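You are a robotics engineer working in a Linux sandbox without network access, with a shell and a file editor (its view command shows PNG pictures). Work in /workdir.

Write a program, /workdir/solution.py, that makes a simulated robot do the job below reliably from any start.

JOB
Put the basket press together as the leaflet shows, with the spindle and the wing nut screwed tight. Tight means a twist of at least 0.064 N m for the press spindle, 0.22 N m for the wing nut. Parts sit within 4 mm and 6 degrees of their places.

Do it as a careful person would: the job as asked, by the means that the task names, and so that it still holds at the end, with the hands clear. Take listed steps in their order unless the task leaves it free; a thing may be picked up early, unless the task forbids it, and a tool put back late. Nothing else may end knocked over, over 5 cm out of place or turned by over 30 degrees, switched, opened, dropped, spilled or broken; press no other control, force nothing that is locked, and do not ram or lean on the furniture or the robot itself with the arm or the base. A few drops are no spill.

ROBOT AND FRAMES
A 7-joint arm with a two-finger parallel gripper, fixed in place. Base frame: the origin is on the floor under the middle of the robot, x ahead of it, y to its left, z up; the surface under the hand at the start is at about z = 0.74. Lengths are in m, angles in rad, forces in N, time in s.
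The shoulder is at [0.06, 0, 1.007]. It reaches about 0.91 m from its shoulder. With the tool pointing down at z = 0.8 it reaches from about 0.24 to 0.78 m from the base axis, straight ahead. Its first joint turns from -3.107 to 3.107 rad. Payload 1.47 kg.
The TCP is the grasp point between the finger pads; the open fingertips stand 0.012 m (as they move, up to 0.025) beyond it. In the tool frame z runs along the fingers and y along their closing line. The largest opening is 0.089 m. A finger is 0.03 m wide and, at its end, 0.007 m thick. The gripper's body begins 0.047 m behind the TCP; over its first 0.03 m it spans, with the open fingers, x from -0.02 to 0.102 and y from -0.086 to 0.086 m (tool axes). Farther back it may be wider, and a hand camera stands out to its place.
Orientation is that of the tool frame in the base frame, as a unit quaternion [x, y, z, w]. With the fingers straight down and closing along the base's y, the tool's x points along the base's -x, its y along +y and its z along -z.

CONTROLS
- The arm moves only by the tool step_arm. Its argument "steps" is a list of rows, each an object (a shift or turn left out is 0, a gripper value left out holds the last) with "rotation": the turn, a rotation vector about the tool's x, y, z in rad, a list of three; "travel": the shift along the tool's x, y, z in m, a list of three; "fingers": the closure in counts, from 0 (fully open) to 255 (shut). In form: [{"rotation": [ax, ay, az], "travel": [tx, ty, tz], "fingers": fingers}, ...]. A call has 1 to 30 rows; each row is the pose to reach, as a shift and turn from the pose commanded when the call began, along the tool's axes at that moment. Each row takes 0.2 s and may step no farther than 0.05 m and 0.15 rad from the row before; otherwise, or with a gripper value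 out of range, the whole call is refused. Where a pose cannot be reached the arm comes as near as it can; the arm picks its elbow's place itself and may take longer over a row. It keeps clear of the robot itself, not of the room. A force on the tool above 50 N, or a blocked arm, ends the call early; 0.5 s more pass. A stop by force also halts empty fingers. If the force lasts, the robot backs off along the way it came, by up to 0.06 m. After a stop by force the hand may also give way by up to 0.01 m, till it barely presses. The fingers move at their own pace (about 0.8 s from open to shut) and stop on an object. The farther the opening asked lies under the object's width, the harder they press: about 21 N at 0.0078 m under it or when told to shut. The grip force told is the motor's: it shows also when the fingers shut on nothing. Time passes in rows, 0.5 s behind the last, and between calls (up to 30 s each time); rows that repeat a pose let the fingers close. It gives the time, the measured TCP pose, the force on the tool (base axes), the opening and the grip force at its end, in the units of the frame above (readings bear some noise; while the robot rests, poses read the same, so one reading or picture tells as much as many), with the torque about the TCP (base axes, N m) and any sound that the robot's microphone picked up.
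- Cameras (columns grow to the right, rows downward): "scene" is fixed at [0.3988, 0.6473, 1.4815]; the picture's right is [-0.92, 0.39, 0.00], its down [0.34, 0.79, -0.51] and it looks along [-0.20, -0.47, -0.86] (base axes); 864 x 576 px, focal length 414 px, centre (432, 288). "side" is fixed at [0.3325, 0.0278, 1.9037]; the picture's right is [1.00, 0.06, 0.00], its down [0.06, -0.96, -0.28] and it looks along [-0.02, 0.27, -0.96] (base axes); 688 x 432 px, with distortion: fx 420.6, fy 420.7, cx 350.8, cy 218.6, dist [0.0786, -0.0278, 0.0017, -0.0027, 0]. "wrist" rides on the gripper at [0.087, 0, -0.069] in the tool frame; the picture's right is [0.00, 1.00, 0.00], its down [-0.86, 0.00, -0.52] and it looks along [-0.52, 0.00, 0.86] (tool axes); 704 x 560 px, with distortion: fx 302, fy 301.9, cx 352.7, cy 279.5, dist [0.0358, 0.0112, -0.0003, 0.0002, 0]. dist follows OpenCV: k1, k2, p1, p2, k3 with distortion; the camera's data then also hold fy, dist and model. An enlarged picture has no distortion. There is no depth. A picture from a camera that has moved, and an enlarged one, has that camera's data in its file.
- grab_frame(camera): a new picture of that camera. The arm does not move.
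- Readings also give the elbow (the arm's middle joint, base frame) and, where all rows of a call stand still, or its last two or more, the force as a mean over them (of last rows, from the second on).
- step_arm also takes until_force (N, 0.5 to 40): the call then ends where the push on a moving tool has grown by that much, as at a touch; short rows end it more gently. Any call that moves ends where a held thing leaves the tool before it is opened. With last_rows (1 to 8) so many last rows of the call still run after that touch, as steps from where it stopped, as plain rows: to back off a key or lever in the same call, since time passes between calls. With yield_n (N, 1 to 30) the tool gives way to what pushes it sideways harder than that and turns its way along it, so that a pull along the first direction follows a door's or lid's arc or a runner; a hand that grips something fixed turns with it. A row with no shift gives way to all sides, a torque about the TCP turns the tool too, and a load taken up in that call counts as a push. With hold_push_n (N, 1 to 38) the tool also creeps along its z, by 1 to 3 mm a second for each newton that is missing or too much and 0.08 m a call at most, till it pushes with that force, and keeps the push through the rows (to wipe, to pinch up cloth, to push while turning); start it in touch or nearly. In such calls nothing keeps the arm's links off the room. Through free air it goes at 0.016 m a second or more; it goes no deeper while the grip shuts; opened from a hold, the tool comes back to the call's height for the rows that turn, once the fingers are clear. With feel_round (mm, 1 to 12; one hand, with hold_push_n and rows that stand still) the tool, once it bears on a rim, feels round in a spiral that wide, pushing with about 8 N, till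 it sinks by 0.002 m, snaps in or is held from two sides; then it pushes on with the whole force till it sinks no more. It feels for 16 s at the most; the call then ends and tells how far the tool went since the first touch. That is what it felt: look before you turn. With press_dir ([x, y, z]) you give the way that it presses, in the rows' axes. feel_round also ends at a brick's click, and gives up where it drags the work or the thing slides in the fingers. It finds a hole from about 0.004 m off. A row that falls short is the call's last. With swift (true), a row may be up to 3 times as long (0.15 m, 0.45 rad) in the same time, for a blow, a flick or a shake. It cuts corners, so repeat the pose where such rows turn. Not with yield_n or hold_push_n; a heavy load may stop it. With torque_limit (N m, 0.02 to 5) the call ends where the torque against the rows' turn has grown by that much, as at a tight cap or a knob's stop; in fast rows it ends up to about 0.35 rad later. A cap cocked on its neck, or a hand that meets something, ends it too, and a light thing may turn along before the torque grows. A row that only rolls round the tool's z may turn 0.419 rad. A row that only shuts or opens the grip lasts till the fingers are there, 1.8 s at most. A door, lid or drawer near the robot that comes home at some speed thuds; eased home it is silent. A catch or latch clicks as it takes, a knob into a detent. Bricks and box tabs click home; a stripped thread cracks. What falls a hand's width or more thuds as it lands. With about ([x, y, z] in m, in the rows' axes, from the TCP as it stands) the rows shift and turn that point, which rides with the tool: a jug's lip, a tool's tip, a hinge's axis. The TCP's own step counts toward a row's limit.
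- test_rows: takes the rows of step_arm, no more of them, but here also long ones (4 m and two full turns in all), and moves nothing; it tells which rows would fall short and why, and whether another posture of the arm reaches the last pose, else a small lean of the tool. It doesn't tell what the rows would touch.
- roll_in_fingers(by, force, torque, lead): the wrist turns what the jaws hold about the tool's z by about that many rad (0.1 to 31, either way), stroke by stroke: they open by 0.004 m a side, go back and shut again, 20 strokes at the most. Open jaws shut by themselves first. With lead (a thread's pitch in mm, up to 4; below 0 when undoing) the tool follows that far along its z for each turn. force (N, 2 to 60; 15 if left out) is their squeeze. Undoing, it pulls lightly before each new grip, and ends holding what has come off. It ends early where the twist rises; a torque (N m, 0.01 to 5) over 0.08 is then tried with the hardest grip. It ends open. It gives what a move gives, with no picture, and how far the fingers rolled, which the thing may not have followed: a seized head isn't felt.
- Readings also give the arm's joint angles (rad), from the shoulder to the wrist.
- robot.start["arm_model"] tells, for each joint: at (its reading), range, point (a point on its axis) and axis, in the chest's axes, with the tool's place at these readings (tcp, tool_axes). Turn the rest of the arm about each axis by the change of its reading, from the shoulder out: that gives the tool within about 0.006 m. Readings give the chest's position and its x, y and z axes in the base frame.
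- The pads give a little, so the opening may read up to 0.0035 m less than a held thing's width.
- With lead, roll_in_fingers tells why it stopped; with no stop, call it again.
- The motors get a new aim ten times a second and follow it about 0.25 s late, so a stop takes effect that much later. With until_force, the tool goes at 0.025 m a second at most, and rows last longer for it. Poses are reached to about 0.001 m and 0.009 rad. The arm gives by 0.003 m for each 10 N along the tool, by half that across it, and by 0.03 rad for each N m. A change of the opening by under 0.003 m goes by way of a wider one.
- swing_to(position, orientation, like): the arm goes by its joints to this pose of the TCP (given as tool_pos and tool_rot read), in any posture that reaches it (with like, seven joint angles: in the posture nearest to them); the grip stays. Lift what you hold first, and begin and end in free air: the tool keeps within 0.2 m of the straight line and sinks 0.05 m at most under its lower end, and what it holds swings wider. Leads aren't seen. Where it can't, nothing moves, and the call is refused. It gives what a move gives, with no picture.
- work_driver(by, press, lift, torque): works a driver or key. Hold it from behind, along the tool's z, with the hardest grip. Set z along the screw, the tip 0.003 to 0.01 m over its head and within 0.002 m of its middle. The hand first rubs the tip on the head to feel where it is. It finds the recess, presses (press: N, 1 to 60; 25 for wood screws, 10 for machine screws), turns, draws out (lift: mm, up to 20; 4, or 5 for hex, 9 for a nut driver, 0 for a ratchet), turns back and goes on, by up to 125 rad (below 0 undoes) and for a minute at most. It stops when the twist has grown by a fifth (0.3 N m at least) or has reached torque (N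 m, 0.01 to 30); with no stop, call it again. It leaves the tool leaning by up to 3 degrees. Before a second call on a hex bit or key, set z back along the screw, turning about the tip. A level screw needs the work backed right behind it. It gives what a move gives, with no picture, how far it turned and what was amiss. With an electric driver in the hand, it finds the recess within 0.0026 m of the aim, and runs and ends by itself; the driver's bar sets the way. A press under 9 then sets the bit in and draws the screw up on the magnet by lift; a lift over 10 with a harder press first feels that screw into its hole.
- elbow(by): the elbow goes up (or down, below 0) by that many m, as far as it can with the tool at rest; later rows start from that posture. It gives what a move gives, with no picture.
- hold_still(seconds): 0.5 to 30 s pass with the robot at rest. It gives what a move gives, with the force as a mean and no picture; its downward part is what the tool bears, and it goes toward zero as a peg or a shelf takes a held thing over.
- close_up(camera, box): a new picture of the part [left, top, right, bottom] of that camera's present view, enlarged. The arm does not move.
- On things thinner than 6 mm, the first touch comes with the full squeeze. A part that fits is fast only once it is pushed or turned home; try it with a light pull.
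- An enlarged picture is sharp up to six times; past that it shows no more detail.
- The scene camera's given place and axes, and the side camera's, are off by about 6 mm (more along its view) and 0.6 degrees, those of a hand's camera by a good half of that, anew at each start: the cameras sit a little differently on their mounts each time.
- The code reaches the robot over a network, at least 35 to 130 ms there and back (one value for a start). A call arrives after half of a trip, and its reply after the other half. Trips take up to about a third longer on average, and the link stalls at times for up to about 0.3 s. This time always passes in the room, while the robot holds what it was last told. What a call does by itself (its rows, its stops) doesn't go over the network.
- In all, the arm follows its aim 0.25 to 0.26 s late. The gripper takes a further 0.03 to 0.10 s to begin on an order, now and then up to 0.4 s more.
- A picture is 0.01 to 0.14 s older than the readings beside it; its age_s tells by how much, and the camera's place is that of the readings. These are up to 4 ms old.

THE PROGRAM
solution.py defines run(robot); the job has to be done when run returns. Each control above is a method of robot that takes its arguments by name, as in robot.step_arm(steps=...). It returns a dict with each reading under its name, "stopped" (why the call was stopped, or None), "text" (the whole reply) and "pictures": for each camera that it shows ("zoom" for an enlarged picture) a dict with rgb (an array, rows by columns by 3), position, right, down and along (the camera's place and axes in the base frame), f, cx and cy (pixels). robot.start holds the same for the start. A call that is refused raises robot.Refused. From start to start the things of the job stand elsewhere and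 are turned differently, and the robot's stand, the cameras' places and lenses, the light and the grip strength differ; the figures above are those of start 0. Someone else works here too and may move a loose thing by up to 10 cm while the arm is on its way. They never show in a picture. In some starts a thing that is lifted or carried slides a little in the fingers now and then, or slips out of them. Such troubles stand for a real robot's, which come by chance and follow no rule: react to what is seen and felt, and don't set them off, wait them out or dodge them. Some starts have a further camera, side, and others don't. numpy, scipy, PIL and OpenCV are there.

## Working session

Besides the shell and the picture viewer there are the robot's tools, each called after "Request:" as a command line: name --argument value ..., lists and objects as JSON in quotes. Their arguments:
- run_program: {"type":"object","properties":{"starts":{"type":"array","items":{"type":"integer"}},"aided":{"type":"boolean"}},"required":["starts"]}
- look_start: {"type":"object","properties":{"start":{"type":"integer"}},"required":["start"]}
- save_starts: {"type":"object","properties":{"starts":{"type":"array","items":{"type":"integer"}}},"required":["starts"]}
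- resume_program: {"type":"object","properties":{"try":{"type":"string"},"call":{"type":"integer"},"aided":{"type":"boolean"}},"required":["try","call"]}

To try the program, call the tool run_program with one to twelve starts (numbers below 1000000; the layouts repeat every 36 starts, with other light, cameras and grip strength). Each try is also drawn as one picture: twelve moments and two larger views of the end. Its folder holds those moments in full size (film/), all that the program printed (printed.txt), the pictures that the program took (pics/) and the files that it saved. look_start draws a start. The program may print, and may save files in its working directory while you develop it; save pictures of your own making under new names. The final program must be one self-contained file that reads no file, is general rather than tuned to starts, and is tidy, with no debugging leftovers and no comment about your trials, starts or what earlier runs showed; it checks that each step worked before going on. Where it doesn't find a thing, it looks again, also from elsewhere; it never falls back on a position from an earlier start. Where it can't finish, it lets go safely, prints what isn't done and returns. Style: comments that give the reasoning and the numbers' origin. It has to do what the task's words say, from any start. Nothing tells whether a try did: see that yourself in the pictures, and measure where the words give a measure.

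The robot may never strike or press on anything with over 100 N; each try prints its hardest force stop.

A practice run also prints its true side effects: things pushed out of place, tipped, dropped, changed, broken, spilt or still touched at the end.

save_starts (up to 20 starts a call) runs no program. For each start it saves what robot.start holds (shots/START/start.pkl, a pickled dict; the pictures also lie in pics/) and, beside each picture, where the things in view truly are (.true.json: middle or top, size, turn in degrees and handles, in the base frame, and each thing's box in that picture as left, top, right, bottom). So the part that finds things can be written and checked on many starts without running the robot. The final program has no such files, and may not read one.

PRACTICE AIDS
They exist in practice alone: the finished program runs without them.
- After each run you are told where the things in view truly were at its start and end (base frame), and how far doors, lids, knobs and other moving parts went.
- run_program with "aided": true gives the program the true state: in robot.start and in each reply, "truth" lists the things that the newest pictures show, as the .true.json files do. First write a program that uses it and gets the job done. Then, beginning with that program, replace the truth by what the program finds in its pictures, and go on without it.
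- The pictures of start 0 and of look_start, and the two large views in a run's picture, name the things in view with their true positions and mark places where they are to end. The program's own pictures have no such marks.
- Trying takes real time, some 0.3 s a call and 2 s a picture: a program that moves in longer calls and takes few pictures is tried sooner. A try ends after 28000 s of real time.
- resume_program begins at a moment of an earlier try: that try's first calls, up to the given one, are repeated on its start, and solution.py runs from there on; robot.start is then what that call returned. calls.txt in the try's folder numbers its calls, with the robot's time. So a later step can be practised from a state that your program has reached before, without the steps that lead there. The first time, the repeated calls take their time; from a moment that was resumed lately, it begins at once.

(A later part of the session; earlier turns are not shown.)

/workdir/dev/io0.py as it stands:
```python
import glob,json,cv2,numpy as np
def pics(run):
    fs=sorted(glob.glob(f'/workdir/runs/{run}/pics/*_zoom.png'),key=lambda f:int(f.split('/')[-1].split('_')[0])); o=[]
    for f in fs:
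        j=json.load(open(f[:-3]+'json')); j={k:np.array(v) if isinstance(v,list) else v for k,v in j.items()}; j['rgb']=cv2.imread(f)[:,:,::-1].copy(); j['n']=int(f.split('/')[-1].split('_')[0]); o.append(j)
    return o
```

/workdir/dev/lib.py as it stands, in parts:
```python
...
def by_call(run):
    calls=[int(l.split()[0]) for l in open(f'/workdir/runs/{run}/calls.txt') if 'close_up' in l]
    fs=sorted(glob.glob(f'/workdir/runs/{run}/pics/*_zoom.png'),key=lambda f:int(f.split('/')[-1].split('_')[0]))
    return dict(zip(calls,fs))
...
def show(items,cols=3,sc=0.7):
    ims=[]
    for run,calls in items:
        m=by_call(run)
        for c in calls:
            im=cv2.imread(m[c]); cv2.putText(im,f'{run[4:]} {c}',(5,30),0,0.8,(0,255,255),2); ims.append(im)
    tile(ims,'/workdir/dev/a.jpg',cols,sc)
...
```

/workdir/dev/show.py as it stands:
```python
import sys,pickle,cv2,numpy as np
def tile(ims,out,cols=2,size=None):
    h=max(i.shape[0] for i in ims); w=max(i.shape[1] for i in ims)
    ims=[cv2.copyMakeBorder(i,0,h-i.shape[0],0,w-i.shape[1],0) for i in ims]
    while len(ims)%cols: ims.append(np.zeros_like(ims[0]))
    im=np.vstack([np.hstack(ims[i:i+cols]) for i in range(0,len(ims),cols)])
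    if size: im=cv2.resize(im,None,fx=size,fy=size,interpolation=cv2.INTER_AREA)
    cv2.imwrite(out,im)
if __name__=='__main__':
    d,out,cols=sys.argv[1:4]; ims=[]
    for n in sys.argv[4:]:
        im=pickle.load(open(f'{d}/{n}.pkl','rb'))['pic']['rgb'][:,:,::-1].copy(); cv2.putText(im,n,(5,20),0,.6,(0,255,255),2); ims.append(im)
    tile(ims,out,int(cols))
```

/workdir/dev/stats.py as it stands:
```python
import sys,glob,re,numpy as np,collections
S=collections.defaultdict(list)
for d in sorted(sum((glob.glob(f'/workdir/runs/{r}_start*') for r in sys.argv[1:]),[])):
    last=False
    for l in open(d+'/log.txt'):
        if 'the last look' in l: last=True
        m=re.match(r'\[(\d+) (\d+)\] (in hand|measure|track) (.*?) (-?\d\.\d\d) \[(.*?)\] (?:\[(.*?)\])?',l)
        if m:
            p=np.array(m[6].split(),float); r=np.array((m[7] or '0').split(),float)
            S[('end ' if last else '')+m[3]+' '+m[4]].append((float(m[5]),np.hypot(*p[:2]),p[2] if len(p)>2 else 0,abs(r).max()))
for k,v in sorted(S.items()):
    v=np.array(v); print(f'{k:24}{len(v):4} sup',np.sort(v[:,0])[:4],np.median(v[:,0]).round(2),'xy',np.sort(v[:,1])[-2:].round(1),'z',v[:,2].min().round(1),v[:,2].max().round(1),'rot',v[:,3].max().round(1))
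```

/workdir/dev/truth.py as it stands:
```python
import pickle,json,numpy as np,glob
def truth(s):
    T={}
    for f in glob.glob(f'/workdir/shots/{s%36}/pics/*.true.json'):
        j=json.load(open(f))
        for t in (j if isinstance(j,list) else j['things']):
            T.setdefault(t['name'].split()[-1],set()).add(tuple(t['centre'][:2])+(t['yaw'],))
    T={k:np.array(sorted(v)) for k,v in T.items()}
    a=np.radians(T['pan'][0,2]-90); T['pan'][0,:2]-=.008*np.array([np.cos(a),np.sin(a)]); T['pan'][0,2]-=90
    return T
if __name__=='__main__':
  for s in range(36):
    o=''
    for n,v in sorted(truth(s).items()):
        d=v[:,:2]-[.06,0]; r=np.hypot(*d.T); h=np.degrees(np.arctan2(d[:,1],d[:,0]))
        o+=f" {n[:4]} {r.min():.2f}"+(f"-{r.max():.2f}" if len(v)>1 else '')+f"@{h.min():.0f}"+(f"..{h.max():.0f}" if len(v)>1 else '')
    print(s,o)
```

Request:
run_program --starts '[108,110,113,115,119,121,122,125,126,129,133,138]'

```text
start 108: the program ran to its end; ended at 1021 s after 558 calls; force stops 0; side effects: none; picture: runs/026_start108/film.png
truly, at the start (base frame, m): press pan middle [0.359, 0.45, 0.773], turned -49.0 degrees; oak stave middle [-0.043, 0.647, 0.801], turned -43.0 degrees; oak stave middle [-0.009, 0.616, 0.801], turned -43.0 degrees; oak stave middle [0.025, 0.585, 0.801], turned -43.0 degrees; oak stave middle [0.059, 0.554, 0.801], turned -43.0 degrees; oak stave middle [0.093, 0.523, 0.801], turned -43.0 degrees; oak stave middle [0.127, 0.492, 0.801], turned -43.0 degrees; oak stave middle [0.001, 0.695, 0.801], turned -43.0 degrees; oak stave middle [0.035, 0.663, 0.801], turned -43.0 degrees; oak stave middle [0.068, 0.632, 0.801], turned -43.0 degrees; oak stave middle [0.102, 0.601, 0.801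], turned -43.0 degrees; oak stave middle [0.136, 0.57, 0.801], turned -43.0 degrees; oak stave middle [0.17, 0.539, 0.801], turned -43.0 degrees; press hoop middle [0.166, 0.76, 0.747], turned 144.0 degrees; drain disc middle [0.775, 0.199, 0.752], turned -164.0 degrees; press follower middle [0.613, 0.318, 0.777], turned 129.0 degrees
truly, at the end (base frame, m): press pan middle [0.359, 0.45, 0.773], turned -49.0 degrees; oak stave middle [0.304, 0.443, 0.84], turned -79.0 degrees; oak stave middle [0.306, 0.475, 0.84], turned -109.0 degrees; oak stave middle [0.324, 0.502, 0.84], turned -139.0 degrees; oak stave middle [0.353, 0.516, 0.84], turned -169.0 degrees; oak stave middle [0.385, 0.514, 0.84], turned 161.0 degrees; oak stave middle [0.412, 0.496, 0.84], turned -49.0 degrees; oak stave middle [0.318, 0.415, 0.84], turned -49.0 degrees; oak stave middle [0.345, 0.396, 0.84], turned 161.0 degrees; oak stave middle [0.377, 0.395, 0.84], turned -169.0 degrees; oak stave middle [0.406, 0.409, 0.84], turned -139.0 degrees; oak stave middle [0.424, 0.435, 0.84], turned -109.0 degrees; oak stave middle [0.426, 0.467, 0.84], turned -79.0 degrees; press hoop middle [0.365, 0.456, 0.886], turned 131.0 degrees; drain disc middle [0.365, 0.455, 0.797], turned -122.0 degrees; press follower middle [0.365, 0.455, 0.846], turned -129.0 degrees
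The press is put together.

start 110: the program ran to its end; ended at 1039 s after 574 calls; force stops 0; side effects: none; picture: runs/026_start110/film.png
truly, at the start (base frame, m): press pan middle [0.61, 0.283, 0.773], turned 138.0 degrees; oak stave middle [0.184, 0.384, 0.801], turned -53.0 degrees; oak stave middle [0.211, 0.347, 0.801], turned -53.0 degrees; oak stave middle [0.239, 0.31, 0.801], turned -53.0 degrees; oak stave middle [0.266, 0.273, 0.801], turned -53.0 degrees; oak stave middle [0.293, 0.236, 0.801], turned -53.0 degrees; oak stave middle [0.321, 0.2, 0.801], turned -53.0 degrees; oak stave middle [0.235, 0.422, 0.801], turned -53.0 degrees; oak stave middle [0.262, 0.385, 0.801], turned -53.0 degrees; oak stave middle [0.29, 0.348, 0.801], turned -53.0 degrees; oak stave middle [0.317, 0.312, 0.801], turned -53.0 degrees; oak stave middle [0.345, 0.275, 0.801], turned -53.0 degrees; oak stave middle [0.372, 0.238, 0.801], turned -53.0 degrees; press hoop middle [0.436, 0.538, 0.747], turned 150.0 degrees; drain disc middle [0.71, -0.086, 0.752], turned -137.0 degrees; press follower middle [0.779, 0.094, 0.777], turned -26.0 degrees
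truly, at the end (base frame, m): press pan middle [0.61, 0.283, 0.773], turned 138.0 degrees; oak stave middle [0.592, 0.217, 0.84], turned 168.0 degrees; oak stave middle [0.65, 0.235, 0.84], turned -132.0 degrees; oak stave middle [0.618, 0.337, 0.84], turned 168.0 degrees; oak stave middle [0.666, 0.264, 0.84], turned -102.0 degrees; oak stave middle [0.646, 0.323, 0.84], turned 138.0 degrees; oak stave middle [0.664, 0.296, 0.84], turned -72.0 degrees; oak stave middle [0.546, 0.258, 0.84], turned -72.0 degrees; oak stave middle [0.563, 0.231, 0.84], turned 137.0 degrees; oak stave middle [0.544, 0.29, 0.84], turned -102.0 degrees; oak stave middle [0.559, 0.318, 0.84], turned -132.0 degrees; oak stave middle [0.624, 0.218, 0.84], turned -162.0 degrees; oak stave middle [0.586, 0.336, 0.84], turned 18.0 degrees; press hoop middle [0.605, 0.278, 0.886], turned 137.0 degrees; drain disc middle [0.605, 0.277, 0.797], turned -90.0 degrees; press follower middle [0.605, 0.277, 0.846], turned 6.0 degrees
The press is put together.

start 113: the program ran to its end; ended at 1016 s after 567 calls; force stops 0; side effects: none; picture: runs/026_start113/film.png
truly, at the start (base frame, m): press pan middle [0.521, 0.263, 0.773], turned -37.0 degrees; oak stave middle [0.108, 0.421, 0.801], turned -51.0 degrees; oak stave middle [0.137, 0.385, 0.801], turned -51.0 degrees; oak stave middle [0.166, 0.349, 0.801], turned -51.0 degrees; oak stave middle [0.195, 0.313, 0.801], turned -51.0 degrees; oak stave middle [0.223, 0.277, 0.801], turned -51.0 degrees; oak stave middle [0.252, 0.241, 0.801], turned -51.0 degrees; oak stave middle [0.158, 0.461, 0.801], turned -51.0 degrees; oak stave middle [0.187, 0.425, 0.801], turned -51.0 degrees; oak stave middle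 [0.216, 0.389, 0.801], turned -51.0 degrees; oak stave middle [0.245, 0.353, 0.801], turned -51.0 degrees; oak stave middle [0.273, 0.317, 0.801], turned -51.0 degrees; oak stave middle [0.302, 0.281, 0.801], turned -51.0 degrees; press hoop middle [0.375, 0.473, 0.747], turned -107.0 degrees; drain disc middle [0.873, -0.05, 0.752], turned -163.0 degrees; press follower middle [0.788, 0.069, 0.777], turned -131.0 degrees
truly, at the end (base frame, m): press pan middle [0.521, 0.263, 0.773], turned -37.0 degrees; oak stave middle [0.465, 0.277, 0.84], turned -97.0 degrees; oak stave middle [0.55, 0.212, 0.84], turned -157.0 degrees; oak stave middle [0.534, 0.331, 0.84], turned 173.0 degrees; oak stave middle [0.588, 0.261, 0.84], turned -97.0 degrees; oak stave middle [0.564, 0.319, 0.84], turned 143.0 degrees; oak stave middle [0.583, 0.294, 0.84], turned -67.0 degrees; oak stave middle [0.469, 0.245, 0.84], turned 113.0 degrees; oak stave middle [0.489, 0.22, 0.84], turned 142.0 degrees; oak stave middle [0.519, 0.208, 0.84], turned 173.0 degrees; oak stave middle [0.477, 0.307, 0.84], turned -128.0 degrees; oak stave middle [0.502, 0.326, 0.84], turned -157.0 degrees; oak stave middle [0.576, 0.232, 0.84], turned -127.0 degrees; press hoop middle [0.526, 0.27, 0.886], turned 143.0 degrees; drain disc middle [0.526, 0.269, 0.797], turned -124.0 degrees; press follower middle [0.525, 0.27, 0.846], turned -108.0 degrees
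The press is put together.

start 115: the program ran to its end; ended at 1089 s after 626 calls; force stops 0; side effects: none; picture: runs/026_start115/film.png
truly, at the start (base frame, m): press pan middle [0.574, 0.195, 0.773], turned -44.0 degrees; oak stave middle [0.164, 0.363, 0.801], turned -50.0 degrees; oak stave middle [0.194, 0.327, 0.801], turned -50.0 degrees; oak stave middle [0.223, 0.292, 0.801], turned -50.0 degrees; oak stave middle [0.253, 0.257, 0.801], turned -50.0 degrees; oak stave middle [0.282, 0.221, 0.801], turned -50.0 degrees; oak stave middle [0.312, 0.186, 0.801], turned -50.0 degrees; oak stave middle [0.213, 0.404, 0.801], turned -50.0 degrees; oak stave middle [0.243, 0.368, 0.801], turned -50.0 degrees; oak stave middle [0.272, 0.333, 0.801], turned -50.0 degrees; oak stave middle [0.302, 0.298, 0.801], turned -50.0 degrees; oak stave middle [0.331, 0.263, 0.801], turned -50.0 degrees; oak stave middle [0.361, 0.227, 0.801], turned -50.0 degrees; press hoop middle [0.408, 0.46, 0.747], turned -168.0 degrees; drain disc middle [0.877, 0.018, 0.752], turned 57.0 degrees; press follower middle [0.769, 0.119, 0.777], turned -38.0 degrees
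truly, at the end (base frame, m): press pan middle [0.574, 0.195, 0.773], turned -44.0 degrees; oak stave middle [0.562, 0.261, 0.84], turned -165.0 degrees; oak stave middle [0.623, 0.158, 0.84], turned -134.0 degrees; oak stave middle [0.594, 0.261, 0.84], turned 166.0 degrees; oak stave middle [0.639, 0.186, 0.84], turned -104.0 degrees; oak stave middle [0.622, 0.246, 0.84], turned 136.0 degrees; oak stave middle [0.639, 0.218, 0.84], turned 106.0 degrees; oak stave middle [0.536, 0.157, 0.84], turned 136.0 degrees; oak stave middle [0.519, 0.216, 0.84], turned -104.0 degrees; oak stave middle [0.564, 0.141, 0.84], turned 166.0 degrees; oak stave middle [0.535, 0.244, 0.84], turned -134.0 degrees; oak stave middle [0.596, 0.142, 0.84], turned 16.0 degrees; oak stave middle [0.52, 0.184, 0.84], turned -74.0 degrees; press hoop middle [0.579, 0.202, 0.886], turned 136.0 degrees; drain disc middle [0.579, 0.201, 0.797], turned 68.0 degrees; press follower middle [0.579, 0.202, 0.846], turned 2.0 degrees
stave 6: stopped in row 13: the held thing left the tool
stave 12: stopped in row 8: the held thing left the tool
The press is put together.

start 119: the program ran to its end; ended at 480 s after 258 calls; force stops 0; side effects: none; picture: runs/026_start119/film.png
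truly, at the start (base frame, m): press pan middle [0.506, 0.299, 0.773], turned -40.0 degrees; oak stave middle [0.049, 0.46, 0.801], turned -39.0 degrees; oak stave middle [0.085, 0.431, 0.801], turned -39.0 degrees; oak stave middle [0.12, 0.402, 0.801], turned -39.0 degrees; oak stave middle [0.156, 0.373, 0.801], turned -39.0 degrees; oak stave middle [0.192, 0.344, 0.801], turned -39.0 degrees; oak stave middle [0.227, 0.315, 0.801], turned -39.0 degrees; oak stave middle [0.09, 0.51, 0.801], turned -39.0 degrees; oak stave middle [0.125, 0.481, 0.801], turned -39.0 degrees; oak stave middle [0.161, 0.451, 0.801], turned -39.0 degrees; oak stave middle [0.196, 0.422, 0.801], turned -39.0 degrees; oak stave middle [0.232, 0.393, 0.801], turned -39.0 degrees; oak stave middle [0.268, 0.364, 0.801], turned -39.0 degrees; press hoop middle [0.321, 0.575, 0.747], turned 177.0 degrees; drain disc middle [0.807, 0.092, 0.752], turned 45.0 degrees; press follower middle [0.692, 0.212, 0.777], turned -42.0 degrees
truly, at the end (base frame, m): press pan middle [0.506, 0.299, 0.773], turned -40.0 degrees; oak stave middle [0.501, 0.245, 0.84], turned 170.0 degrees; oak stave middle [0.533, 0.248, 0.84], turned -159.0 degrees; oak stave middle [0.521, 0.367, 0.84], turned 171.0 degrees; oak stave middle [0.572, 0.295, 0.84], turned -100.0 degrees; oak stave middle [0.551, 0.354, 0.84], turned 141.0 degrees; oak stave middle [0.569, 0.328, 0.84], turned -70.0 degrees; oak stave middle [0.297, 0.488, 0.757], turned -7.0 degrees; oak stave middle [0.472, 0.257, 0.84], turned 140.0 degrees; oak stave middle [0.45, 0.316, 0.84], turned -100.0 degrees; oak stave middle [0.463, 0.345, 0.84], turned -129.0 degrees; oak stave middle [0.489, 0.363, 0.84], turned -160.0 degrees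; oak stave middle [0.559, 0.266, 0.84], turned -129.0 degrees; press hoop middle [0.321, 0.575, 0.747], turned 177.0 degrees; drain disc middle [0.513, 0.306, 0.797], turned 80.0 degrees; press follower middle [0.692, 0.212, 0.777], turned -42.0 degrees
stave 12: stopped in row 13: the held thing left the tool
Stopped: the stave is nowhere to be seen. Not done: stave 12, the hoop, the follower, the spindle, tightening the spindle, the lower block, the upper block, the washer, the wing nut, tightening the wing nut, the last look.

start 121: the program ran to its end; ended at 1047 s after 589 calls; force stops 0; side effects: none; picture: runs/026_start121/film.png
truly, at the start (base frame, m): press pan middle [0.477, -0.23, 0.773], turned -92.0 degrees; oak stave middle [0.333, 0.2, 0.801], turned -89.0 degrees; oak stave middle [0.334, 0.154, 0.801], turned -89.0 degrees; oak stave middle [0.334, 0.108, 0.801], turned -89.0 degrees; oak stave middle [0.335, 0.062, 0.801], turned -89.0 degrees; oak stave middle [0.336, 0.016, 0.801], turned -89.0 degrees; oak stave middle [0.336, -0.03, 0.801], turned -89.0 degrees; oak stave middle [0.397, 0.201, 0.801], turned -89.0 degrees; oak stave middle [0.397, 0.155, 0.801], turned -89.0 degrees; oak stave middle [0.398, 0.109, 0.801], turned -89.0 degrees; oak stave middle [0.399, 0.063, 0.801], turned -89.0 degrees; oak stave middle [0.4, 0.017, 0.801], turned -89.0 degrees; oak stave middle [0.4, -0.029, 0.801], turned -89.0 degrees; press hoop middle [0.574, 0.04, 0.747], turned 134.0 degrees; drain disc middle [0.554, -0.63, 0.752], turned 7.0 degrees; press follower middle [0.581, -0.472, 0.777], turned -172.0 degrees
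truly, at the end (base frame, m): press pan middle [0.477, -0.23, 0.773], turned -92.0 degrees; oak stave middle [0.518, -0.178, 0.84], turned 148.0 degrees; oak stave middle [0.482, -0.292, 0.84], turned 178.0 degrees; oak stave middle [0.54, -0.201, 0.84], turned 118.0 degrees; oak stave middle [0.514, -0.285, 0.84], turned -152.0 degrees; oak stave middle [0.537, -0.263, 0.84], turned -122.0 degrees; oak stave middle [0.547, -0.232, 0.84], turned -93.0 degrees; oak stave middle [0.432, -0.197, 0.84], turned -122.0 degrees; oak stave middle [0.423, -0.227, 0.84], turned 87.0 degrees; oak stave middle [0.456, -0.175, 0.84], turned -152.0 degrees; oak stave middle [0.43, -0.259, 0.84], turned 117.0 degrees; oak stave middle [0.452, -0.283, 0.84], turned 147.0 degrees; oak stave middle [0.487, -0.168, 0.84], turned -2.0 degrees; press hoop middle [0.486, -0.23, 0.886], turned 88.0 degrees; drain disc middle [0.484, -0.231, 0.797], turned 14.0 degrees; press follower middle [0.485, -0.23, 0.846], turned -129.0 degrees
the upper block: stopped in row 8: the held thing left the tool
The press is put together.

start 122: the program ran to its end; ended at 1038 s after 576 calls; force stops 0; side effects: none; picture: runs/026_start122/film.png
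truly, at the start (base frame, m): press pan middle [0.491, 0.251, 0.773], turned -48.0 degrees; oak stave middle [0.094, 0.479, 0.801], turned -58.0 degrees; oak stave middle [0.119, 0.44, 0.801], turned -58.0 degrees; oak stave middle [0.144, 0.401, 0.801], turned -58.0 degrees; oak stave middle [0.168, 0.362, 0.801], turned -58.0 degrees; oak stave middle [0.193, 0.323, 0.801], turned -58.0 degrees; oak stave middle [0.218, 0.284, 0.801], turned -58.0 degrees; oak stave middle [0.148, 0.513, 0.801], turned -58.0 degrees; oak stave middle [0.173, 0.474, 0.801], turned -58.0 degrees; oak stave middle [0.198, 0.435, 0.801], turned -58.0 degrees; oak stave middle [0.222, 0.396, 0.801], turned -58.0 degrees; oak stave middle [0.247, 0.358, 0.801], turned -58.0 degrees; oak stave middle [0.272, 0.319, 0.801], turned -58.0 degrees; press hoop middle [0.372, 0.536, 0.747], turned -14.0 degrees; drain disc middle [0.83, 0.063, 0.752], turned 119.0 degrees; press follower middle [0.706, 0.154, 0.777], turned 35.0 degrees
truly, at the end (base frame, m): press pan middle [0.491, 0.251, 0.773], turned -48.0 degrees; oak stave middle [0.478, 0.197, 0.84], turned 162.0 degrees; oak stave middle [0.51, 0.196, 0.84], turned -168.0 degrees; oak stave middle [0.539, 0.211, 0.84], turned -138.0 degrees; oak stave middle [0.517, 0.316, 0.84], turned 162.0 degrees; oak stave middle [0.558, 0.269, 0.84], turned -79.0 degrees; oak stave middle [0.544, 0.298, 0.84], turned 132.0 degrees; oak stave middle [0.452, 0.215, 0.84], turned 132.0 degrees; oak stave middle [0.437, 0.244, 0.84], turned -78.0 degrees; oak stave middle [0.439, 0.276, 0.84], turned -108.0 degrees; oak stave middle [0.456, 0.303, 0.84], turned -138.0 degrees; oak stave middle [0.485, 0.318, 0.84], turned -168.0 degrees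; oak stave middle [0.557, 0.237, 0.84], turned -108.0 degrees; press hoop middle [0.497, 0.257, 0.886], turned -48.0 degrees; drain disc middle [0.497, 0.257, 0.797], turned 146.0 degrees; press follower middle [0.497, 0.257, 0.846], turned 77.0 degrees
the wing nut: stopped in row 7: the held thing left the tool
The press is put together.

start 125: the program ran to its end; ended at 1015 s after 593 calls; force stops 0; side effects: none; picture: runs/026_start125/film.png
truly, at the start (base frame, m): press pan middle [0.375, 0.335, 0.773], turned 142.0 degrees; oak stave middle [0.075, 0.615, 0.801], turned -56.0 degrees; oak stave middle [0.1, 0.577, 0.801], turned -56.0 degrees; oak stave middle [0.126, 0.539, 0.801], turned -56.0 degrees; oak stave middle [0.151, 0.5, 0.801], turned -56.0 degrees; oak stave middle [0.177, 0.462, 0.801], turned -56.0 degrees; oak stave middle [0.202, 0.424, 0.801], turned -56.0 degrees; oak stave middle [0.128, 0.651, 0.801], turned -56.0 degrees; oak stave middle [0.154, 0.613, 0.801], turned -56.0 degrees; oak stave middle [0.179, 0.574, 0.801], turned -56.0 degrees; oak stave middle [0.205, 0.536, 0.801], turned -56.0 degrees; oak stave middle [0.23, 0.497, 0.801], turned -56.0 degrees; oak stave middle [0.255, 0.459, 0.801], turned -56.0 degrees; press hoop middle [0.408, 0.687, 0.747], turned -120.0 degrees; drain disc middle [0.786, 0.085, 0.752], turned 9.0 degrees; press follower middle [0.673, 0.316, 0.777], turned 19.0 degrees
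truly, at the end (base frame, m): press pan middle [0.375, 0.335, 0.773], turned 142.0 degrees; oak stave middle [0.362, 0.267, 0.84], turned 172.0 degrees; oak stave middle [0.393, 0.271, 0.84], turned -158.0 degrees; oak stave middle [0.419, 0.291, 0.84], turned -128.0 degrees; oak stave middle [0.432, 0.32, 0.84], turned -98.0 degrees; oak stave middle [0.428, 0.352, 0.84], turned -68.0 degrees; oak stave middle [0.409, 0.378, 0.84], turned 142.0 degrees; oak stave middle [0.332, 0.28, 0.84], turned 142.0 degrees; oak stave middle [0.313, 0.305, 0.84], turned -68.0 degrees; oak stave middle [0.309, 0.338, 0.84], turned -98.0 degrees; oak stave middle [0.321, 0.367, 0.84], turned -128.0 degrees; oak stave middle [0.348, 0.386, 0.84], turned -158.0 degrees; oak stave middle [0.379, 0.39, 0.84], turned 172.0 degrees; press hoop middle [0.37, 0.329, 0.886], turned 141.0 degrees; drain disc middle [0.37, 0.329, 0.797], turned 61.0 degrees; press follower middle [0.37, 0.329, 0.846], turned 96.0 degrees
the washer: the fingers missed the washer
the washer: the washer has moved
The press is put together.

start 126: the program ran to its end; ended at 1002 s after 551 calls; force stops 0; side effects: none; picture: runs/026_start126/film.png
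truly, at the start (base frame, m): press pan middle [0.552, 0.251, 0.773], turned -133.0 degrees; oak stave middle [0.166, 0.443, 0.801], turned -57.0 degrees; oak stave middle [0.191, 0.404, 0.801], turned -57.0 degrees; oak stave middle [0.216, 0.366, 0.801], turned -57.0 degrees; oak stave middle [0.241, 0.327, 0.801], turned -57.0 degrees; oak stave middle [0.266, 0.288, 0.801], turned -57.0 degrees; oak stave middle [0.291, 0.25, 0.801], turned -57.0 degrees; oak stave middle [0.22, 0.478, 0.801], turned -57.0 degrees; oak stave middle [0.245, 0.439, 0.801], turned -57.0 degrees; oak stave middle [0.27, 0.4, 0.801], turned -57.0 degrees; oak stave middle [0.295, 0.362, 0.801], turned -57.0 degrees; oak stave middle [0.32, 0.323, 0.801], turned -57.0 degrees; oak stave middle [0.345, 0.285, 0.801], turned -57.0 degrees; press hoop middle [0.446, 0.526, 0.747], turned 142.0 degrees; drain disc middle [0.87, 0.012, 0.752], turned -91.0 degrees; press follower middle [0.736, 0.14, 0.777], turned -39.0 degrees
truly, at the end (base frame, m): press pan middle [0.552, 0.251, 0.773], turned -133.0 degrees; oak stave middle [0.497, 0.26, 0.84], turned -103.0 degrees; oak stave middle [0.576, 0.186, 0.84], turned -163.0 degrees; oak stave middle [0.572, 0.306, 0.84], turned 167.0 degrees; oak stave middle [0.618, 0.231, 0.84], turned -103.0 degrees; oak stave middle [0.6, 0.291, 0.84], turned 137.0 degrees; oak stave middle [0.616, 0.263, 0.84], turned -73.0 degrees; oak stave middle [0.498, 0.228, 0.84], turned -73.0 degrees; oak stave middle [0.515, 0.2, 0.84], turned 138.0 degrees; oak stave middle [0.543, 0.185, 0.84], turned 167.0 degrees; oak stave middle [0.513, 0.288, 0.84], turned -133.0 degrees; oak stave middle [0.54, 0.305, 0.84], turned -163.0 degrees; oak stave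 middle [0.603, 0.203, 0.84], turned -133.0 degrees; press hoop middle [0.558, 0.245, 0.886], turned 46.0 degrees; drain disc middle [0.557, 0.246, 0.797], turned -29.0 degrees; press follower middle [0.558, 0.246, 0.846], turned 24.0 degrees
The press is put together.

start 129: the program ran to its end; ended at 1080 s after 579 calls; force stops 0; side effects: none; picture: runs/026_start129/film.png
truly, at the start (base frame, m): press pan middle [0.47, 0.2, 0.773], turned -43.0 degrees; oak stave middle [0.086, 0.424, 0.801], turned -38.0 degrees; oak stave middle [0.122, 0.396, 0.801], turned -38.0 degrees; oak stave middle [0.158, 0.367, 0.801], turned -38.0 degrees; oak stave middle [0.194, 0.339, 0.801], turned -38.0 degrees; oak stave middle [0.23, 0.31, 0.801], turned -38.0 degrees; oak stave middle [0.266, 0.282, 0.801], turned -38.0 degrees; oak stave middle [0.126, 0.474, 0.801], turned -38.0 degrees; oak stave middle [0.162, 0.446, 0.801], turned -38.0 degrees; oak stave middle [0.198, 0.417, 0.801], turned -38.0 degrees; oak stave middle [0.234, 0.389, 0.801], turned -38.0 degrees; oak stave middle [0.27, 0.36, 0.801], turned -38.0 degrees; oak stave middle [0.306, 0.332, 0.801], turned -38.0 degrees; press hoop middle [0.361, 0.496, 0.747], turned -48.0 degrees; drain disc middle [0.832, 0.055, 0.752], turned 36.0 degrees; press follower middle [0.597, 0.351, 0.777], turned -129.0 degrees
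truly, at the end (base frame, m): press pan middle [0.47, 0.2, 0.773], turned -43.0 degrees; oak stave middle [0.429, 0.248, 0.84], turned -133.0 degrees; oak stave middle [0.52, 0.164, 0.84], turned -133.0 degrees; oak stave middle [0.489, 0.266, 0.84], turned 167.0 degrees; oak stave middle [0.535, 0.192, 0.84], turned -103.0 degrees; oak stave middle [0.517, 0.251, 0.84], turned 137.0 degrees; oak stave middle [0.534, 0.223, 0.84], turned -73.0 degrees; oak stave middle [0.416, 0.187, 0.84], turned -73.0 degrees; oak stave middle [0.433, 0.16, 0.84], turned 137.0 degrees; oak stave middle [0.415, 0.22, 0.84], turned -102.0 degrees; oak stave middle [0.461, 0.145, 0.84], turned 168.0 degrees; oak stave middle [0.493, 0.147, 0.84], turned -163.0 degrees; oak stave middle [0.457, 0.265, 0.84], turned 17.0 degrees; press hoop middle [0.474, 0.206, 0.886], turned 137.0 degrees; drain disc middle [0.475, 0.206, 0.797], turned 81.0 degrees; press follower middle [0.474, 0.205, 0.846], turned -143.0 degrees
The press is put together.

start 133: the program ran to its end; ended at 1030 s after 543 calls; force stops 0; side effects: none; picture: runs/026_start133/film.png
truly, at the start (base frame, m): press pan middle [0.376, 0.388, 0.773], turned -45.0 degrees; oak stave middle [0.003, 0.547, 0.801], turned -39.0 degrees; oak stave middle [0.039, 0.518, 0.801], turned -39.0 degrees; oak stave middle [0.074, 0.489, 0.801], turned -39.0 degrees; oak stave middle [0.11, 0.461, 0.801], turned -39.0 degrees; oak stave middle [0.146, 0.432, 0.801], turned -39.0 degrees; oak stave middle [0.182, 0.403, 0.801], turned -39.0 degrees; oak stave middle [0.043, 0.597, 0.801], turned -39.0 degrees; oak stave middle [0.079, 0.568, 0.801], turned -39.0 degrees; oak stave middle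 [0.115, 0.539, 0.801], turned -39.0 degrees; oak stave middle [0.15, 0.51, 0.801], turned -39.0 degrees; oak stave middle [0.186, 0.481, 0.801], turned -39.0 degrees; oak stave middle [0.222, 0.452, 0.801], turned -39.0 degrees; press hoop middle [0.259, 0.615, 0.747], turned 43.0 degrees; drain disc middle [0.668, 0.18, 0.752], turned -45.0 degrees; press follower middle [0.601, 0.321, 0.777], turned 83.0 degrees
truly, at the end (base frame, m): press pan middle [0.376, 0.388, 0.773], turned -45.0 degrees; oak stave middle [0.322, 0.378, 0.84], turned -75.0 degrees; oak stave middle [0.322, 0.41, 0.84], turned -105.0 degrees; oak stave middle [0.442, 0.378, 0.84], turned -105.0 degrees; oak stave middle [0.441, 0.41, 0.84], turned -75.0 degrees; oak stave middle [0.398, 0.454, 0.84], turned 165.0 degrees; oak stave middle [0.425, 0.438, 0.84], turned -45.0 degrees; oak stave middle [0.338, 0.35, 0.84], turned -45.0 degrees; oak stave middle [0.365, 0.334, 0.84], turned 165.0 degrees; oak stave middle [0.397, 0.334, 0.84], turned -165.0 degrees; oak stave middle [0.425, 0.35, 0.84], turned -135.0 degrees; oak stave middle [0.338, 0.438, 0.84], turned -135.0 degrees; oak stave middle [0.365, 0.454, 0.84], turned -165.0 degrees; press hoop middle [0.382, 0.395, 0.886], turned 135.0 degrees; drain disc middle [0.381, 0.395, 0.797], turned -15.0 degrees; press follower middle [0.382, 0.394, 0.846], turned 144.0 degrees
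The press is put together.

start 138: the program ran to its end; ended at 836 s after 465 calls; force stops 0; side effects: none; picture: runs/026_start138/film.png
truly, at the start (base frame, m): press pan middle [0.555, 0.217, 0.773], turned -43.0 degrees; oak stave middle [0.131, 0.36, 0.801], turned -38.0 degrees; oak stave middle [0.168, 0.331, 0.801], turned -38.0 degrees; oak stave middle [0.204, 0.303, 0.801], turned -38.0 degrees; oak stave middle [0.24, 0.274, 0.801], turned -38.0 degrees; oak stave middle [0.276, 0.246, 0.801], turned -38.0 degrees; oak stave middle [0.312, 0.217, 0.801], turned -38.0 degrees; oak stave middle [0.171, 0.41, 0.801], turned -38.0 degrees; oak stave middle [0.207, 0.382, 0.801], turned -38.0 degrees; oak stave middle [0.243, 0.353, 0.801], turned -38.0 degrees; oak stave middle [0.28, 0.325, 0.801], turned -38.0 degrees; oak stave middle [0.316, 0.296, 0.801], turned -38.0 degrees; oak stave middle [0.352, 0.268, 0.801], turned -38.0 degrees; press hoop middle [0.506, 0.46, 0.747], turned -143.0 degrees; drain disc middle [0.91, -0.01, 0.752], turned -27.0 degrees; press follower middle [0.765, 0.164, 0.777], turned 133.0 degrees
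truly, at the end (base frame, m): press pan middle [0.555, 0.217, 0.773], turned -43.0 degrees; oak stave middle [0.543, 0.282, 0.84], turned -164.0 degrees; oak stave middle [0.605, 0.18, 0.84], turned -134.0 degrees; oak stave middle [0.574, 0.283, 0.84], turned 166.0 degrees; oak stave middle [0.603, 0.268, 0.84], turned 137.0 degrees; oak stave middle [0.62, 0.24, 0.84], turned 106.0 degrees; oak stave middle [0.62, 0.208, 0.84], turned 77.0 degrees; oak stave middle [0.501, 0.205, 0.84], turned -73.0 degrees; oak stave middle [0.518, 0.178, 0.84], turned 137.0 degrees; oak stave middle [0.5, 0.237, 0.84], turned -103.0 degrees; oak stave middle [0.515, 0.265, 0.84], turned -133.0 degrees; oak stave middle [0.578, 0.164, 0.84], turned 17.0 degrees; oak stave middle [0.546, 0.162, 0.84], turned -13.0 degrees; press hoop middle [0.561, 0.223, 0.886], turned 137.0 degrees; drain disc middle [0.56, 0.223, 0.797], turned 3.0 degrees; press follower middle [0.56, 0.223, 0.846], turned -166.0 degrees
Stopped: the wing nut is nowhere to be seen. Not done: the wing nut, tightening the wing nut, the last look.
```

```bash
cd /workdir; tail -40 runs/026_start138/log.txt | cut -c1-330; echo ------; tail -22 runs/026_start119/log.txt | cut -c1-260; echo -----; grep -n -A14 "== step the washer" runs/026_start125/log.txt | cut -c1-220 | head -50
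```

```text
[401 746] take wing nut [ 0.549 -0.001  0.74 ] pick [ 0.489 -0.003  0.77   0.86   0.     0.    -0.   ] place [ 0.547  0.417  0.98   0.133  0.     0.    -0.   ] pan
[404 750] track wing nut 0.87 [-1.003  0.912] -0.02
[409 757] gripped 29.90 [ 0.373  0.453 -0.532] [-0.2, -0.1, -0.5] 19.70
[410 758] way 0.78 0.89 0.96 1.03 1.03
[412 762] in hand wing nut 0.67 [-0.555  0.362  0.006] [0.025 0.596 0.038] 29.90
[412 762] track pan 0.61 [0.164 0.165] -0.00
[417 769] lowered True 5.03 [0.557 0.721] [0.2, 1.7, -0.9]
[418 771] pushed None 4.93 [0.885 0.696] [-2.3, 1.7, 5.4]
[419 771] in hand wing nut 0.60 [ 0.1  0.2 11.4] [ -0.1 -17.7  -0.1] 29.90
[422 774] track pan 0.59 [0.189 0.042] -0.00
[422 774] measure wing nut 0.63 [0.308 0.173 1.547] [-5.6  9.3 -0.3]
[422 774] NOT SEATED
[424 777] track pan 0.54 [0.164 0.195] 0.00
[424 777] measure wing nut 0.49 [ 0.462 -0.522  2.132] [-7.4 10.  -0.1]
[424 777] NOT SEATED
[426 781] track pan 0.52 [0.376 0.093] 0.00
[426 781] measure wing nut 0.21 [0.401 0.366 1.858] [-0.233 -0.484  0.992]
[426 781] NOT SEATED
[426 781] == step the wing nut q [ 0.4  0.3  0.   1.2 -0.1  1.6  1. ]
[426 781] take wing nut [0.561 0.222 0.952] pick [ 0.554  0.418  0.981  0.124 -0.     0.189 -0.   ] place [ 0.548  0.417  0.98   0.135  0.     0.    -0.   ] pan
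[429 786] track pan 0.60 [-0.309 -0.12 ] -0.00
[434 793] gripped 30.10 [-0.244  0.131  0.407] [-1.4, 0.6, -0.1] 19.60
[435 795] way 1.01 1.03 1.03
[437 796] in hand wing nut 0.73 [ 0.191  0.474 -0.774] [ -0.1 -12.9  -0.1] 30.10
[437 796] track pan 0.61 [-0.311 -0.322] 0.00
[437 796] way 1.03 1.03 1.03
[439 798] in hand wing nut 0.79 [ 1.389 -0.193 -1.007] [0.133 1.017 0.147] 30.10
[439 798] track pan 0.60 [0.174 0.116] 0.00
[444 804] lowered True 4.00 [-0.712  0.118] [-0.7, -0.1, 0.3]
[445 806] pushed None 3.81 [-0.418  0.144] [-1.7, 0.1, 5.0]
[446 806] in hand wing nut 0.48 [-5.   0.6 27.7] [ 0.  -9.  -0.4] 30.10
[449 809] track pan 0.60 [-0.274  0.036] 0.00
[449 809] measure wing nut 0.16 [0.082 0.337 0.573] [-0.377  0.118 -2.021]
[449 809] NOT SEATED
[451 812] track pan 0.51 [ 0.593 -0.25 ] -0.00
[451 812] measure wing nut 0.09 [-0.755  0.37  -1.107] [ 0.515 -0.932 -1.252]
[451 812] NOT SEATED
[453 817] track pan 0.50 [-0.345  0.415] 0.00
[453 817] measure wing nut -0.05 [-0.724  0.074 -1.444] [ 0.222 -0.399 -0.424]
[453 817] NOT SEATED
------
[252 466] ends 7 2 -3.96 0.23
[252 466] cand 0.01 0.56 0.42 [0.3   0.487] -1.74
[252 466] ends 7 2 -2.50 -1.88
[252 466] ends 7 1 0.13 4.45
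[252 466] ends 7 2 7.61 -5.97
[252 466] ends 12 2 -2.29 -1.78
[252 466] ends 12 2 -0.22 -3.29
[252 466] ends 12 1 -0.53 -0.59
[254 471] ends 7 2 -4.10 -3.58
[254 471] cand 0.01 0.56 0.45 [0.294 0.487] -1.59
[254 471] ends 7 2 7.24 -6.68
[254 471] ends 7 1 0.13 4.45
[254 471] ends 7 2 -2.83 -1.65
[254 471] ends 12 2 -1.92 -1.37
[254 471] ends 12 2 3.86 3.59
[254 471] ends 12 1 -0.53 -0.59
[256 475] ends 7 2 -4.29 -3.19
[256 475] cand 0.01 0.57 0.48 [0.294 0.486] -1.58
[256 475] ends 7 1 5.20 0.22
[256 475] ends 7 2 1.88 -4.24
[256 475] ends 12 2 2.19 0.36
[256 475] ends 12 1 -0.47 -2.62
-----
197:[376 698] == step the washer q [ 0.4 -0.1  0.4  2.1  0.   1.1 -0.1]
198-[376 698] take washer [0.81  0.237 0.74 ] pick [ 0.779  0.301  0.77   0.484  0.    -0.628  0.   ] place [ 0.444  0.814  0.957  0.09   0.    -0.628 -0.   ] pan
199-[379 704] track washer 0.97 [ 0.075 -0.214] 0.00
200-[384 710] gripped 26.00 [0.6   0.029 0.346] [0.0, -0.3, 0.0] 0.10
201-[385 712] MISHAP the washer the fingers missed the washer 55.90 [0.805 0.231 0.771] [0.4, 0.3, -0.1]
202-[385 712] == mishap q [ 0.   1.1  0.4  1.2  0.2  0.4 -0.8]
203:[388 713] == step the washer q [ 0.   1.   0.3  1.2  0.2  0.4 -0.8]
204-[388 713] take washer [0.81  0.236 0.74 ] pick [ 0.779  0.301  0.77   0.485  0.    -0.628 -0.   ] place [ 0.444  0.814  0.957  0.09   0.    -0.628 -0.   ] pan
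205-[391 716] track washer 0.01 [-3.3 -1.7] 0.00
206-[393 720] found washer [0.84  0.164 0.74 ] 0.00 0.01
207-[393 720] MISHAP the washer the washer has moved 55.90 [0.689 0.202 1.142] [-0.7, -0.2, -0.5]
208-[393 720] == mishap q [ 0.2  0.2  0.1  1.4 -0.1  0.9  0. ]
209:[396 722] == step the washer q [ 0.2  0.3  0.1  1.3 -0.1  1.   0. ]
210-[396 722] take washer [0.84  0.164 0.74 ] pick [ 0.792  0.204  0.77   0.582 -0.    -0.489 -0.   ] place [ 0.446  0.814  0.957  0.089  0.    -0.489 -0.   ] pan
211-[399 726] track washer 0.97 [-0.745 -0.748] 0.00
212-[404 733] gripped 37.60 [0.183 0.414 1.032] [-1.3, -0.7, 3.0] 28.10
213-[405 735] way 0.78 0.83 0.83 0.83 0.84 0.89 0.96 1.03 1.03
214-[407 740] in hand washer 0.94 [ 0.338  0.203 -0.324] [-0.015  0.768 -0.006] 37.60
215-[407 740] track pan 0.59 [-0.522 -0.44 ] 0.00
216-[412 748] lowered True 1.31 [ 0.004 -0.677] [-0.9, 0.0, 1.2]
217-[415 750] track pan 0.62 [0.318 0.262] 0.00
218-[415 750] measure washer 0.96 [-0.4   -0.785  1.126] [ 0.292 -0.505 -0.01 ]
219-[415 750] == step the wing nut q [ 0.3 -0.4  0.4  2.5  0.4  0.6 -0.4]
220-[415 750] take wing nut [0.571 0.144 0.74 ] pick [ 0.531  0.274  0.77  -0.049  0.     0.    -0.   ] place [0.452 0.815 0.98  0.088 0.    0.    0.   ] pan
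221-[418 754] track wing nut 0.87 [ 0.222 -0.545] 0.00
222-[423 761] gripped 30.30 [0.117 0.67  1.003] [-0.2, 0.0, 0.6] 28.00
223-[424 762] way 0.78 0.86 0.94 0.98 1.03 1.03
```

```bash
cd /workdir; python3 dev/stats.py 026; grep -h "rolled" runs/026_*/log.txt | cut -c1-260
```

```text
end track pan             10 sup [0.66 0.66 0.67 0.67] 0.68 xy [0.6 0.6] z 0.0 0.0 rot 0.0
in hand block             22 sup [0.62 0.64 0.66 0.67] 0.69 xy [0.5 0.6] z -0.8 0.6 rot 0.5
in hand drain disc        12 sup [0.75 0.78 0.78 0.83] 0.85 xy [1.1 1.2] z -1.9 4.0 rot 0.4
in hand follower          11 sup [0.72 0.74 0.74 0.75] 0.75 xy [0.5 0.8] z -1.0 0.7 rot 0.3
in hand hoop              12 sup [0.84 0.85 0.85 0.86] 0.88 xy [0.8 1.1] z -2.8 0.5 rot 4.2
in hand spindle           12 sup [0.56 0.6  0.62 0.64] 0.66 xy [0.7 0.7] z -0.3 21.2 rot 0.6
in hand stave            144 sup [0.73 0.73 0.75 0.75] 0.84 xy [0.8 0.8] z -1.2 3.2 rot 0.7
in hand washer            11 sup [0.73 0.76 0.76 0.77] 0.77 xy [0.6 2.5] z -0.6 2.3 rot 0.9
in hand wing nut          15 sup [0.48 0.6  0.67 0.72] 0.78 xy [1.4 5. ] z -1.0 27.7 rot 17.7
measure block             22 sup [0.63 0.69 0.72 0.72] 0.77 xy [1.2 1.3] z -0.6 0.4 rot 0.5
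measure drain disc        12 sup [0.87 0.88 0.88 0.88] 0.9 xy [2.  2.5] z -1.1 -0.1 rot 0.2
measure follower          11 sup [0.84 0.85 0.85 0.86] 0.86 xy [1.8 1.8] z -0.4 1.0 rot 0.1
measure hoop              11 sup [0.89 0.9  0.92 0.92] 0.93 xy [1.  1.1] z -0.5 0.7 rot 1.0
measure spindle           33 sup [0.7  0.72 0.72 0.73] 0.8 xy [0.2 0.2] z -0.9 1.8 rot 0.4
measure stave            144 sup [0.61 0.62 0.65 0.66] 0.71 xy [1.5 1.6] z -0.8 1.0 rot 0.8
measure washer            11 sup [0.91 0.91 0.92 0.92] 0.92 xy [1.1 1.1] z -2.8 1.1 rot 0.6
measure wing nut         166 sup [-0.05  0.09  0.16  0.21] 0.87 xy [0.7 0.8] z -1.4 2.1 rot 34.3
track block               23 sup [0.89 0.9  0.9  0.9 ] 0.91 xy [1.2 1.5] z 0.0 0.0 rot 0.0
track drain disc          12 sup [0.82 0.83 0.83 0.84] 0.88 xy [0.9 4.7] z 0.0 0.0 rot 0.0
track follower            11 sup [0.78 0.79 0.81 0.81] 0.82 xy [0.8 1.3] z 0.0 0.0 rot 0.0
track hoop                11 sup [0.63 0.64 0.66 0.68] 0.7 xy [4.9 6.6] z 0.0 0.0 rot 0.0
track pan                668 sup [0.5  0.51 0.52 0.54] 0.68 xy [1.6 1.7] z 0.0 0.0 rot 0.0
track rack               147 sup [0.64 0.65 0.65 0.65] 0.72 xy [1.6 1.6] z 0.0 0.0 rot 0.0
track stand               11 sup [0.69 0.7  0.7  0.71] 0.73 xy [0.6 0.9] z 0.0 0.0 rot 0.0
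track stave                2 sup [0.85 0.86] 0.86 xy [0.9 1.7] z 0.0 0.0 rot 0.0
track washer              13 sup [0.01 0.92 0.95 0.95] 0.95 xy [1.1 3.7] z 0.0 0.0 rot 0.0
track wing nut            12 sup [0.84 0.86 0.86 0.86] 0.86 xy [1.3 1.4] z 0.0 0.0 rot 0.0
[328 627] rolled -9.00 0]] fingers rolled: 18.326 strokes: 7 None
[340 676] !! roll_in_fingers ['mean force: [-0.1, -0.08, -0.21]', 'fingers rolled: 6.702', 'strokes: 5', 'stopped: the twist at the wrist rose to the torque asked for']
[340 676] rolled -2.80 0]] fingers rolled: 6.702 strokes: 5 stopped: the twist at the wrist rose to the torque asked for the twist at the wrist rose to the torque asked for
[323 618] rolled -8.70 0]] fingers rolled: 18.675 strokes: 7 None
[335 668] !! roll_in_fingers ['mean force: [-0.1, 0.32, -0.04]', 'fingers rolled: 6.597', 'strokes: 5', 'stopped: the twist at the wrist rose to the torque asked for']
[335 668] rolled -2.60 0]] fingers rolled: 6.597 strokes: 5 stopped: the twist at the wrist rose to the torque asked for the twist at the wrist rose to the torque asked for
[325 621] rolled -8.20 0]] fingers rolled: 18.326 strokes: 7 None
[334 667] !! roll_in_fingers ['mean force: [0.0, 0.15, -0.15]', 'fingers rolled: 6.702', 'strokes: 5', 'stopped: the twist at the wrist rose to the torque asked for']
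[334 667] rolled -2.80 0]] fingers rolled: 6.702 strokes: 5 stopped: the twist at the wrist rose to the torque asked for the twist at the wrist rose to the torque asked for
[377 684] rolled -7.90 0]] fingers rolled: 18.326 strokes: 7 None
[388 732] !! roll_in_fingers ['mean force: [0.1, 0.04, 0.02]', 'fingers rolled: 6.702', 'strokes: 5', 'stopped: the twist at the wrist rose to the torque asked for']
[388 732] rolled -2.70 0]] fingers rolled: 6.702 strokes: 5 stopped: the twist at the wrist rose to the torque asked for the twist at the wrist rose to the torque asked for
[327 621] rolled -9.30 0]] fingers rolled: 18.326 strokes: 7 None
[339 670] !! roll_in_fingers ['mean force: [-0.01, 0.12, 0.11]', 'fingers rolled: 6.702', 'strokes: 5', 'stopped: the twist at the wrist rose to the torque asked for']
[339 670] rolled -2.90 0]] fingers rolled: 6.702 strokes: 5 stopped: the twist at the wrist rose to the torque asked for the twist at the wrist rose to the torque asked for
[320 613] rolled -9.00 0]] fingers rolled: 18.326 strokes: 7 None
[331 661] !! roll_in_fingers ['mean force: [0.05, -0.07, -0.11]', 'fingers rolled: 6.702', 'strokes: 5', 'stopped: the twist at the wrist rose to the torque asked for']
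[331 661] rolled -3.40 0]] fingers rolled: 6.702 strokes: 5 stopped: the twist at the wrist rose to the torque asked for the twist at the wrist rose to the torque asked for
[323 591] rolled -10.00 0]] fingers rolled: 18.5 strokes: 7 None
[335 639] !! roll_in_fingers ['mean force: [-0.11, -0.1, -0.03]', 'fingers rolled: 6.44', 'strokes: 5', 'stopped: the twist at the wrist rose to the torque asked for']
[335 639] rolled -2.90 0]] fingers rolled: 6.44 strokes: 5 stopped: the twist at the wrist rose to the torque asked for the twist at the wrist rose to the torque asked for
[315 607] rolled -9.20 0]] fingers rolled: 18.5 strokes: 7 None
[326 655] !! roll_in_fingers ['mean force: [0.1, -0.11, 0.24]', 'fingers rolled: 6.423', 'strokes: 5', 'stopped: the twist at the wrist rose to the torque asked for']
[326 655] rolled -2.50 0]] fingers rolled: 6.423 strokes: 5 stopped: the twist at the wrist rose to the torque asked for the twist at the wrist rose to the torque asked for
[330 652] rolled -9.00 0]] fingers rolled: 18.5 strokes: 7 None
[342 702] !! roll_in_fingers ['mean force: [0.05, -0.16, 0.01]', 'fingers rolled: 6.423', 'strokes: 5', 'stopped: the twist at the wrist rose to the torque asked for']
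[342 702] rolled -3.20 0]] fingers rolled: 6.423 strokes: 5 stopped: the twist at the wrist rose to the torque asked for the twist at the wrist rose to the torque asked for
[312 621] rolled -7.40 0]] fingers rolled: 18.151 strokes: 7 None
[321 668] !! roll_in_fingers ['mean force: [-0.21, -0.2, 0.17]', 'fingers rolled: 6.807', 'strokes: 5', 'stopped: the twist at the wrist rose to the torque asked for']
[321 668] rolled -3.60 0]] fingers rolled: 6.807 strokes: 5 stopped: the twist at the wrist rose to the torque asked for the twist at the wrist rose to the torque asked for
[329 613] rolled -8.30 0]] fingers rolled: 18.326 strokes: 7 None
[341 662] !! roll_in_fingers ['mean force: [-0.09, -0.06, -0.01]', 'fingers rolled: 6.702', 'strokes: 5', 'stopped: the twist at the wrist rose to the torque asked for']
[341 662] rolled -2.90 0]] fingers rolled: 6.702 strokes: 5 stopped: the twist at the wrist rose to the torque asked for the twist at the wrist rose to the torque asked for
```

```bash
cd /workdir/dev; python3 -c "
from lib import *
m=by_call('026_start138'); print([c for c in m if c>400])
show([('026_start138',[412,419,422,424,426,437,439,446,449,451,453])],4,0.7)
"; grep -h -A8 "take wing nut" ../runs/026_*/log.txt | grep -E "lowered|pushed|in hand" | cut -c1-150
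```

```text
[401, 404, 412, 419, 422, 424, 426, 429, 437, 439, 446, 449, 451, 453, 455, 457, 459, 461, 463]
[403 776] in hand wing nut 0.79 [-0.744 -0.056  0.396] [-0.136  0.749 -0.263] 30.10
[406 781] lowered True 0.57 [-0.358 -0.782] [0.3, -0.8, -2.1]
[408 780] in hand wing nut 0.81 [-0.278  0.012  0.506] [ 0.08   0.475 -0.023] 30.00
[413 786] lowered True 0.48 [-0.111 -0.047] [-0.4, -0.3, -1.7]
[403 770] in hand wing nut 0.77 [-0.519  0.063  0.329] [ 0.294  0.677 -0.04 ] 30.00
[407 776] lowered True 0.41 [-0.718 -0.241] [2.0, -1.8, -2.3]
[461 842] in hand wing nut 0.78 [-0.71   0.342  0.845] [-0.044  0.651 -0.041] 30.00
[466 849] lowered True 0.04 [ 0.095 -0.252] [-1.0, -1.5, 0.6]
[421 797] in hand wing nut 0.72 [-0.51   0.022 -0.048] [0.027 1.158 0.075] 30.10
[426 804] lowered True 1.43 [-0.979  0.347] [-0.1, 0.4, -2.3]
[414 788] in hand wing nut 0.80 [-0.889  0.319  0.627] [0.051 0.695 0.157] 29.90
[418 793] lowered True 0.47 [-0.631 -0.322] [-0.3, -0.3, -1.0]
[426 766] in hand wing nut 0.83 [-0.161  0.16  -0.014] [0.07  0.549 0.048] 30.30
[431 772] lowered True 0.78 [-0.097 -1.247] [0.0, -0.1, -3.2]
[394 759] in hand wing nut 0.82 [-0.628  0.014  0.033] [-0.052  0.174  0.045] 29.80
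[399 765] lowered True 9.13 [ 0.693 -0.124] [-0.4, -0.6, -2.5]
[400 766] pushed None 0.53 [-0.525 -0.041] [-3.1, -1.0, -1.2]
[413 816] in hand wing nut 0.78 [-0.265 -0.234  0.184] [-0.137  0.289 -0.271] 30.10
[418 823] lowered True 0.39 [ 0.135 -0.12 ] [4.1, -0.8, -2.3]
[389 779] in hand wing nut 0.78 [-0.125  0.254  0.203] [-0.072 -0.086 -0.108] 30.00
[391 783] lowered True 0.64 [-0.475 -0.384] [-0.6, -0.6, -1.5]
[412 762] in hand wing nut 0.67 [-0.555  0.362  0.006] [0.025 0.596 0.038] 29.90
[417 769] lowered True 5.03 [0.557 0.721] [0.2, 1.7, -0.9]
[418 771] pushed None 4.93 [0.885 0.696] [-2.3, 1.7, 5.4]
[419 771] in hand wing nut 0.60 [ 0.1  0.2 11.4] [ -0.1 -17.7  -0.1] 29.90
[437 796] in hand wing nut 0.73 [ 0.191  0.474 -0.774] [ -0.1 -12.9  -0.1] 30.10
[439 798] in hand wing nut 0.79 [ 1.389 -0.193 -1.007] [0.133 1.017 0.147] 30.10
```

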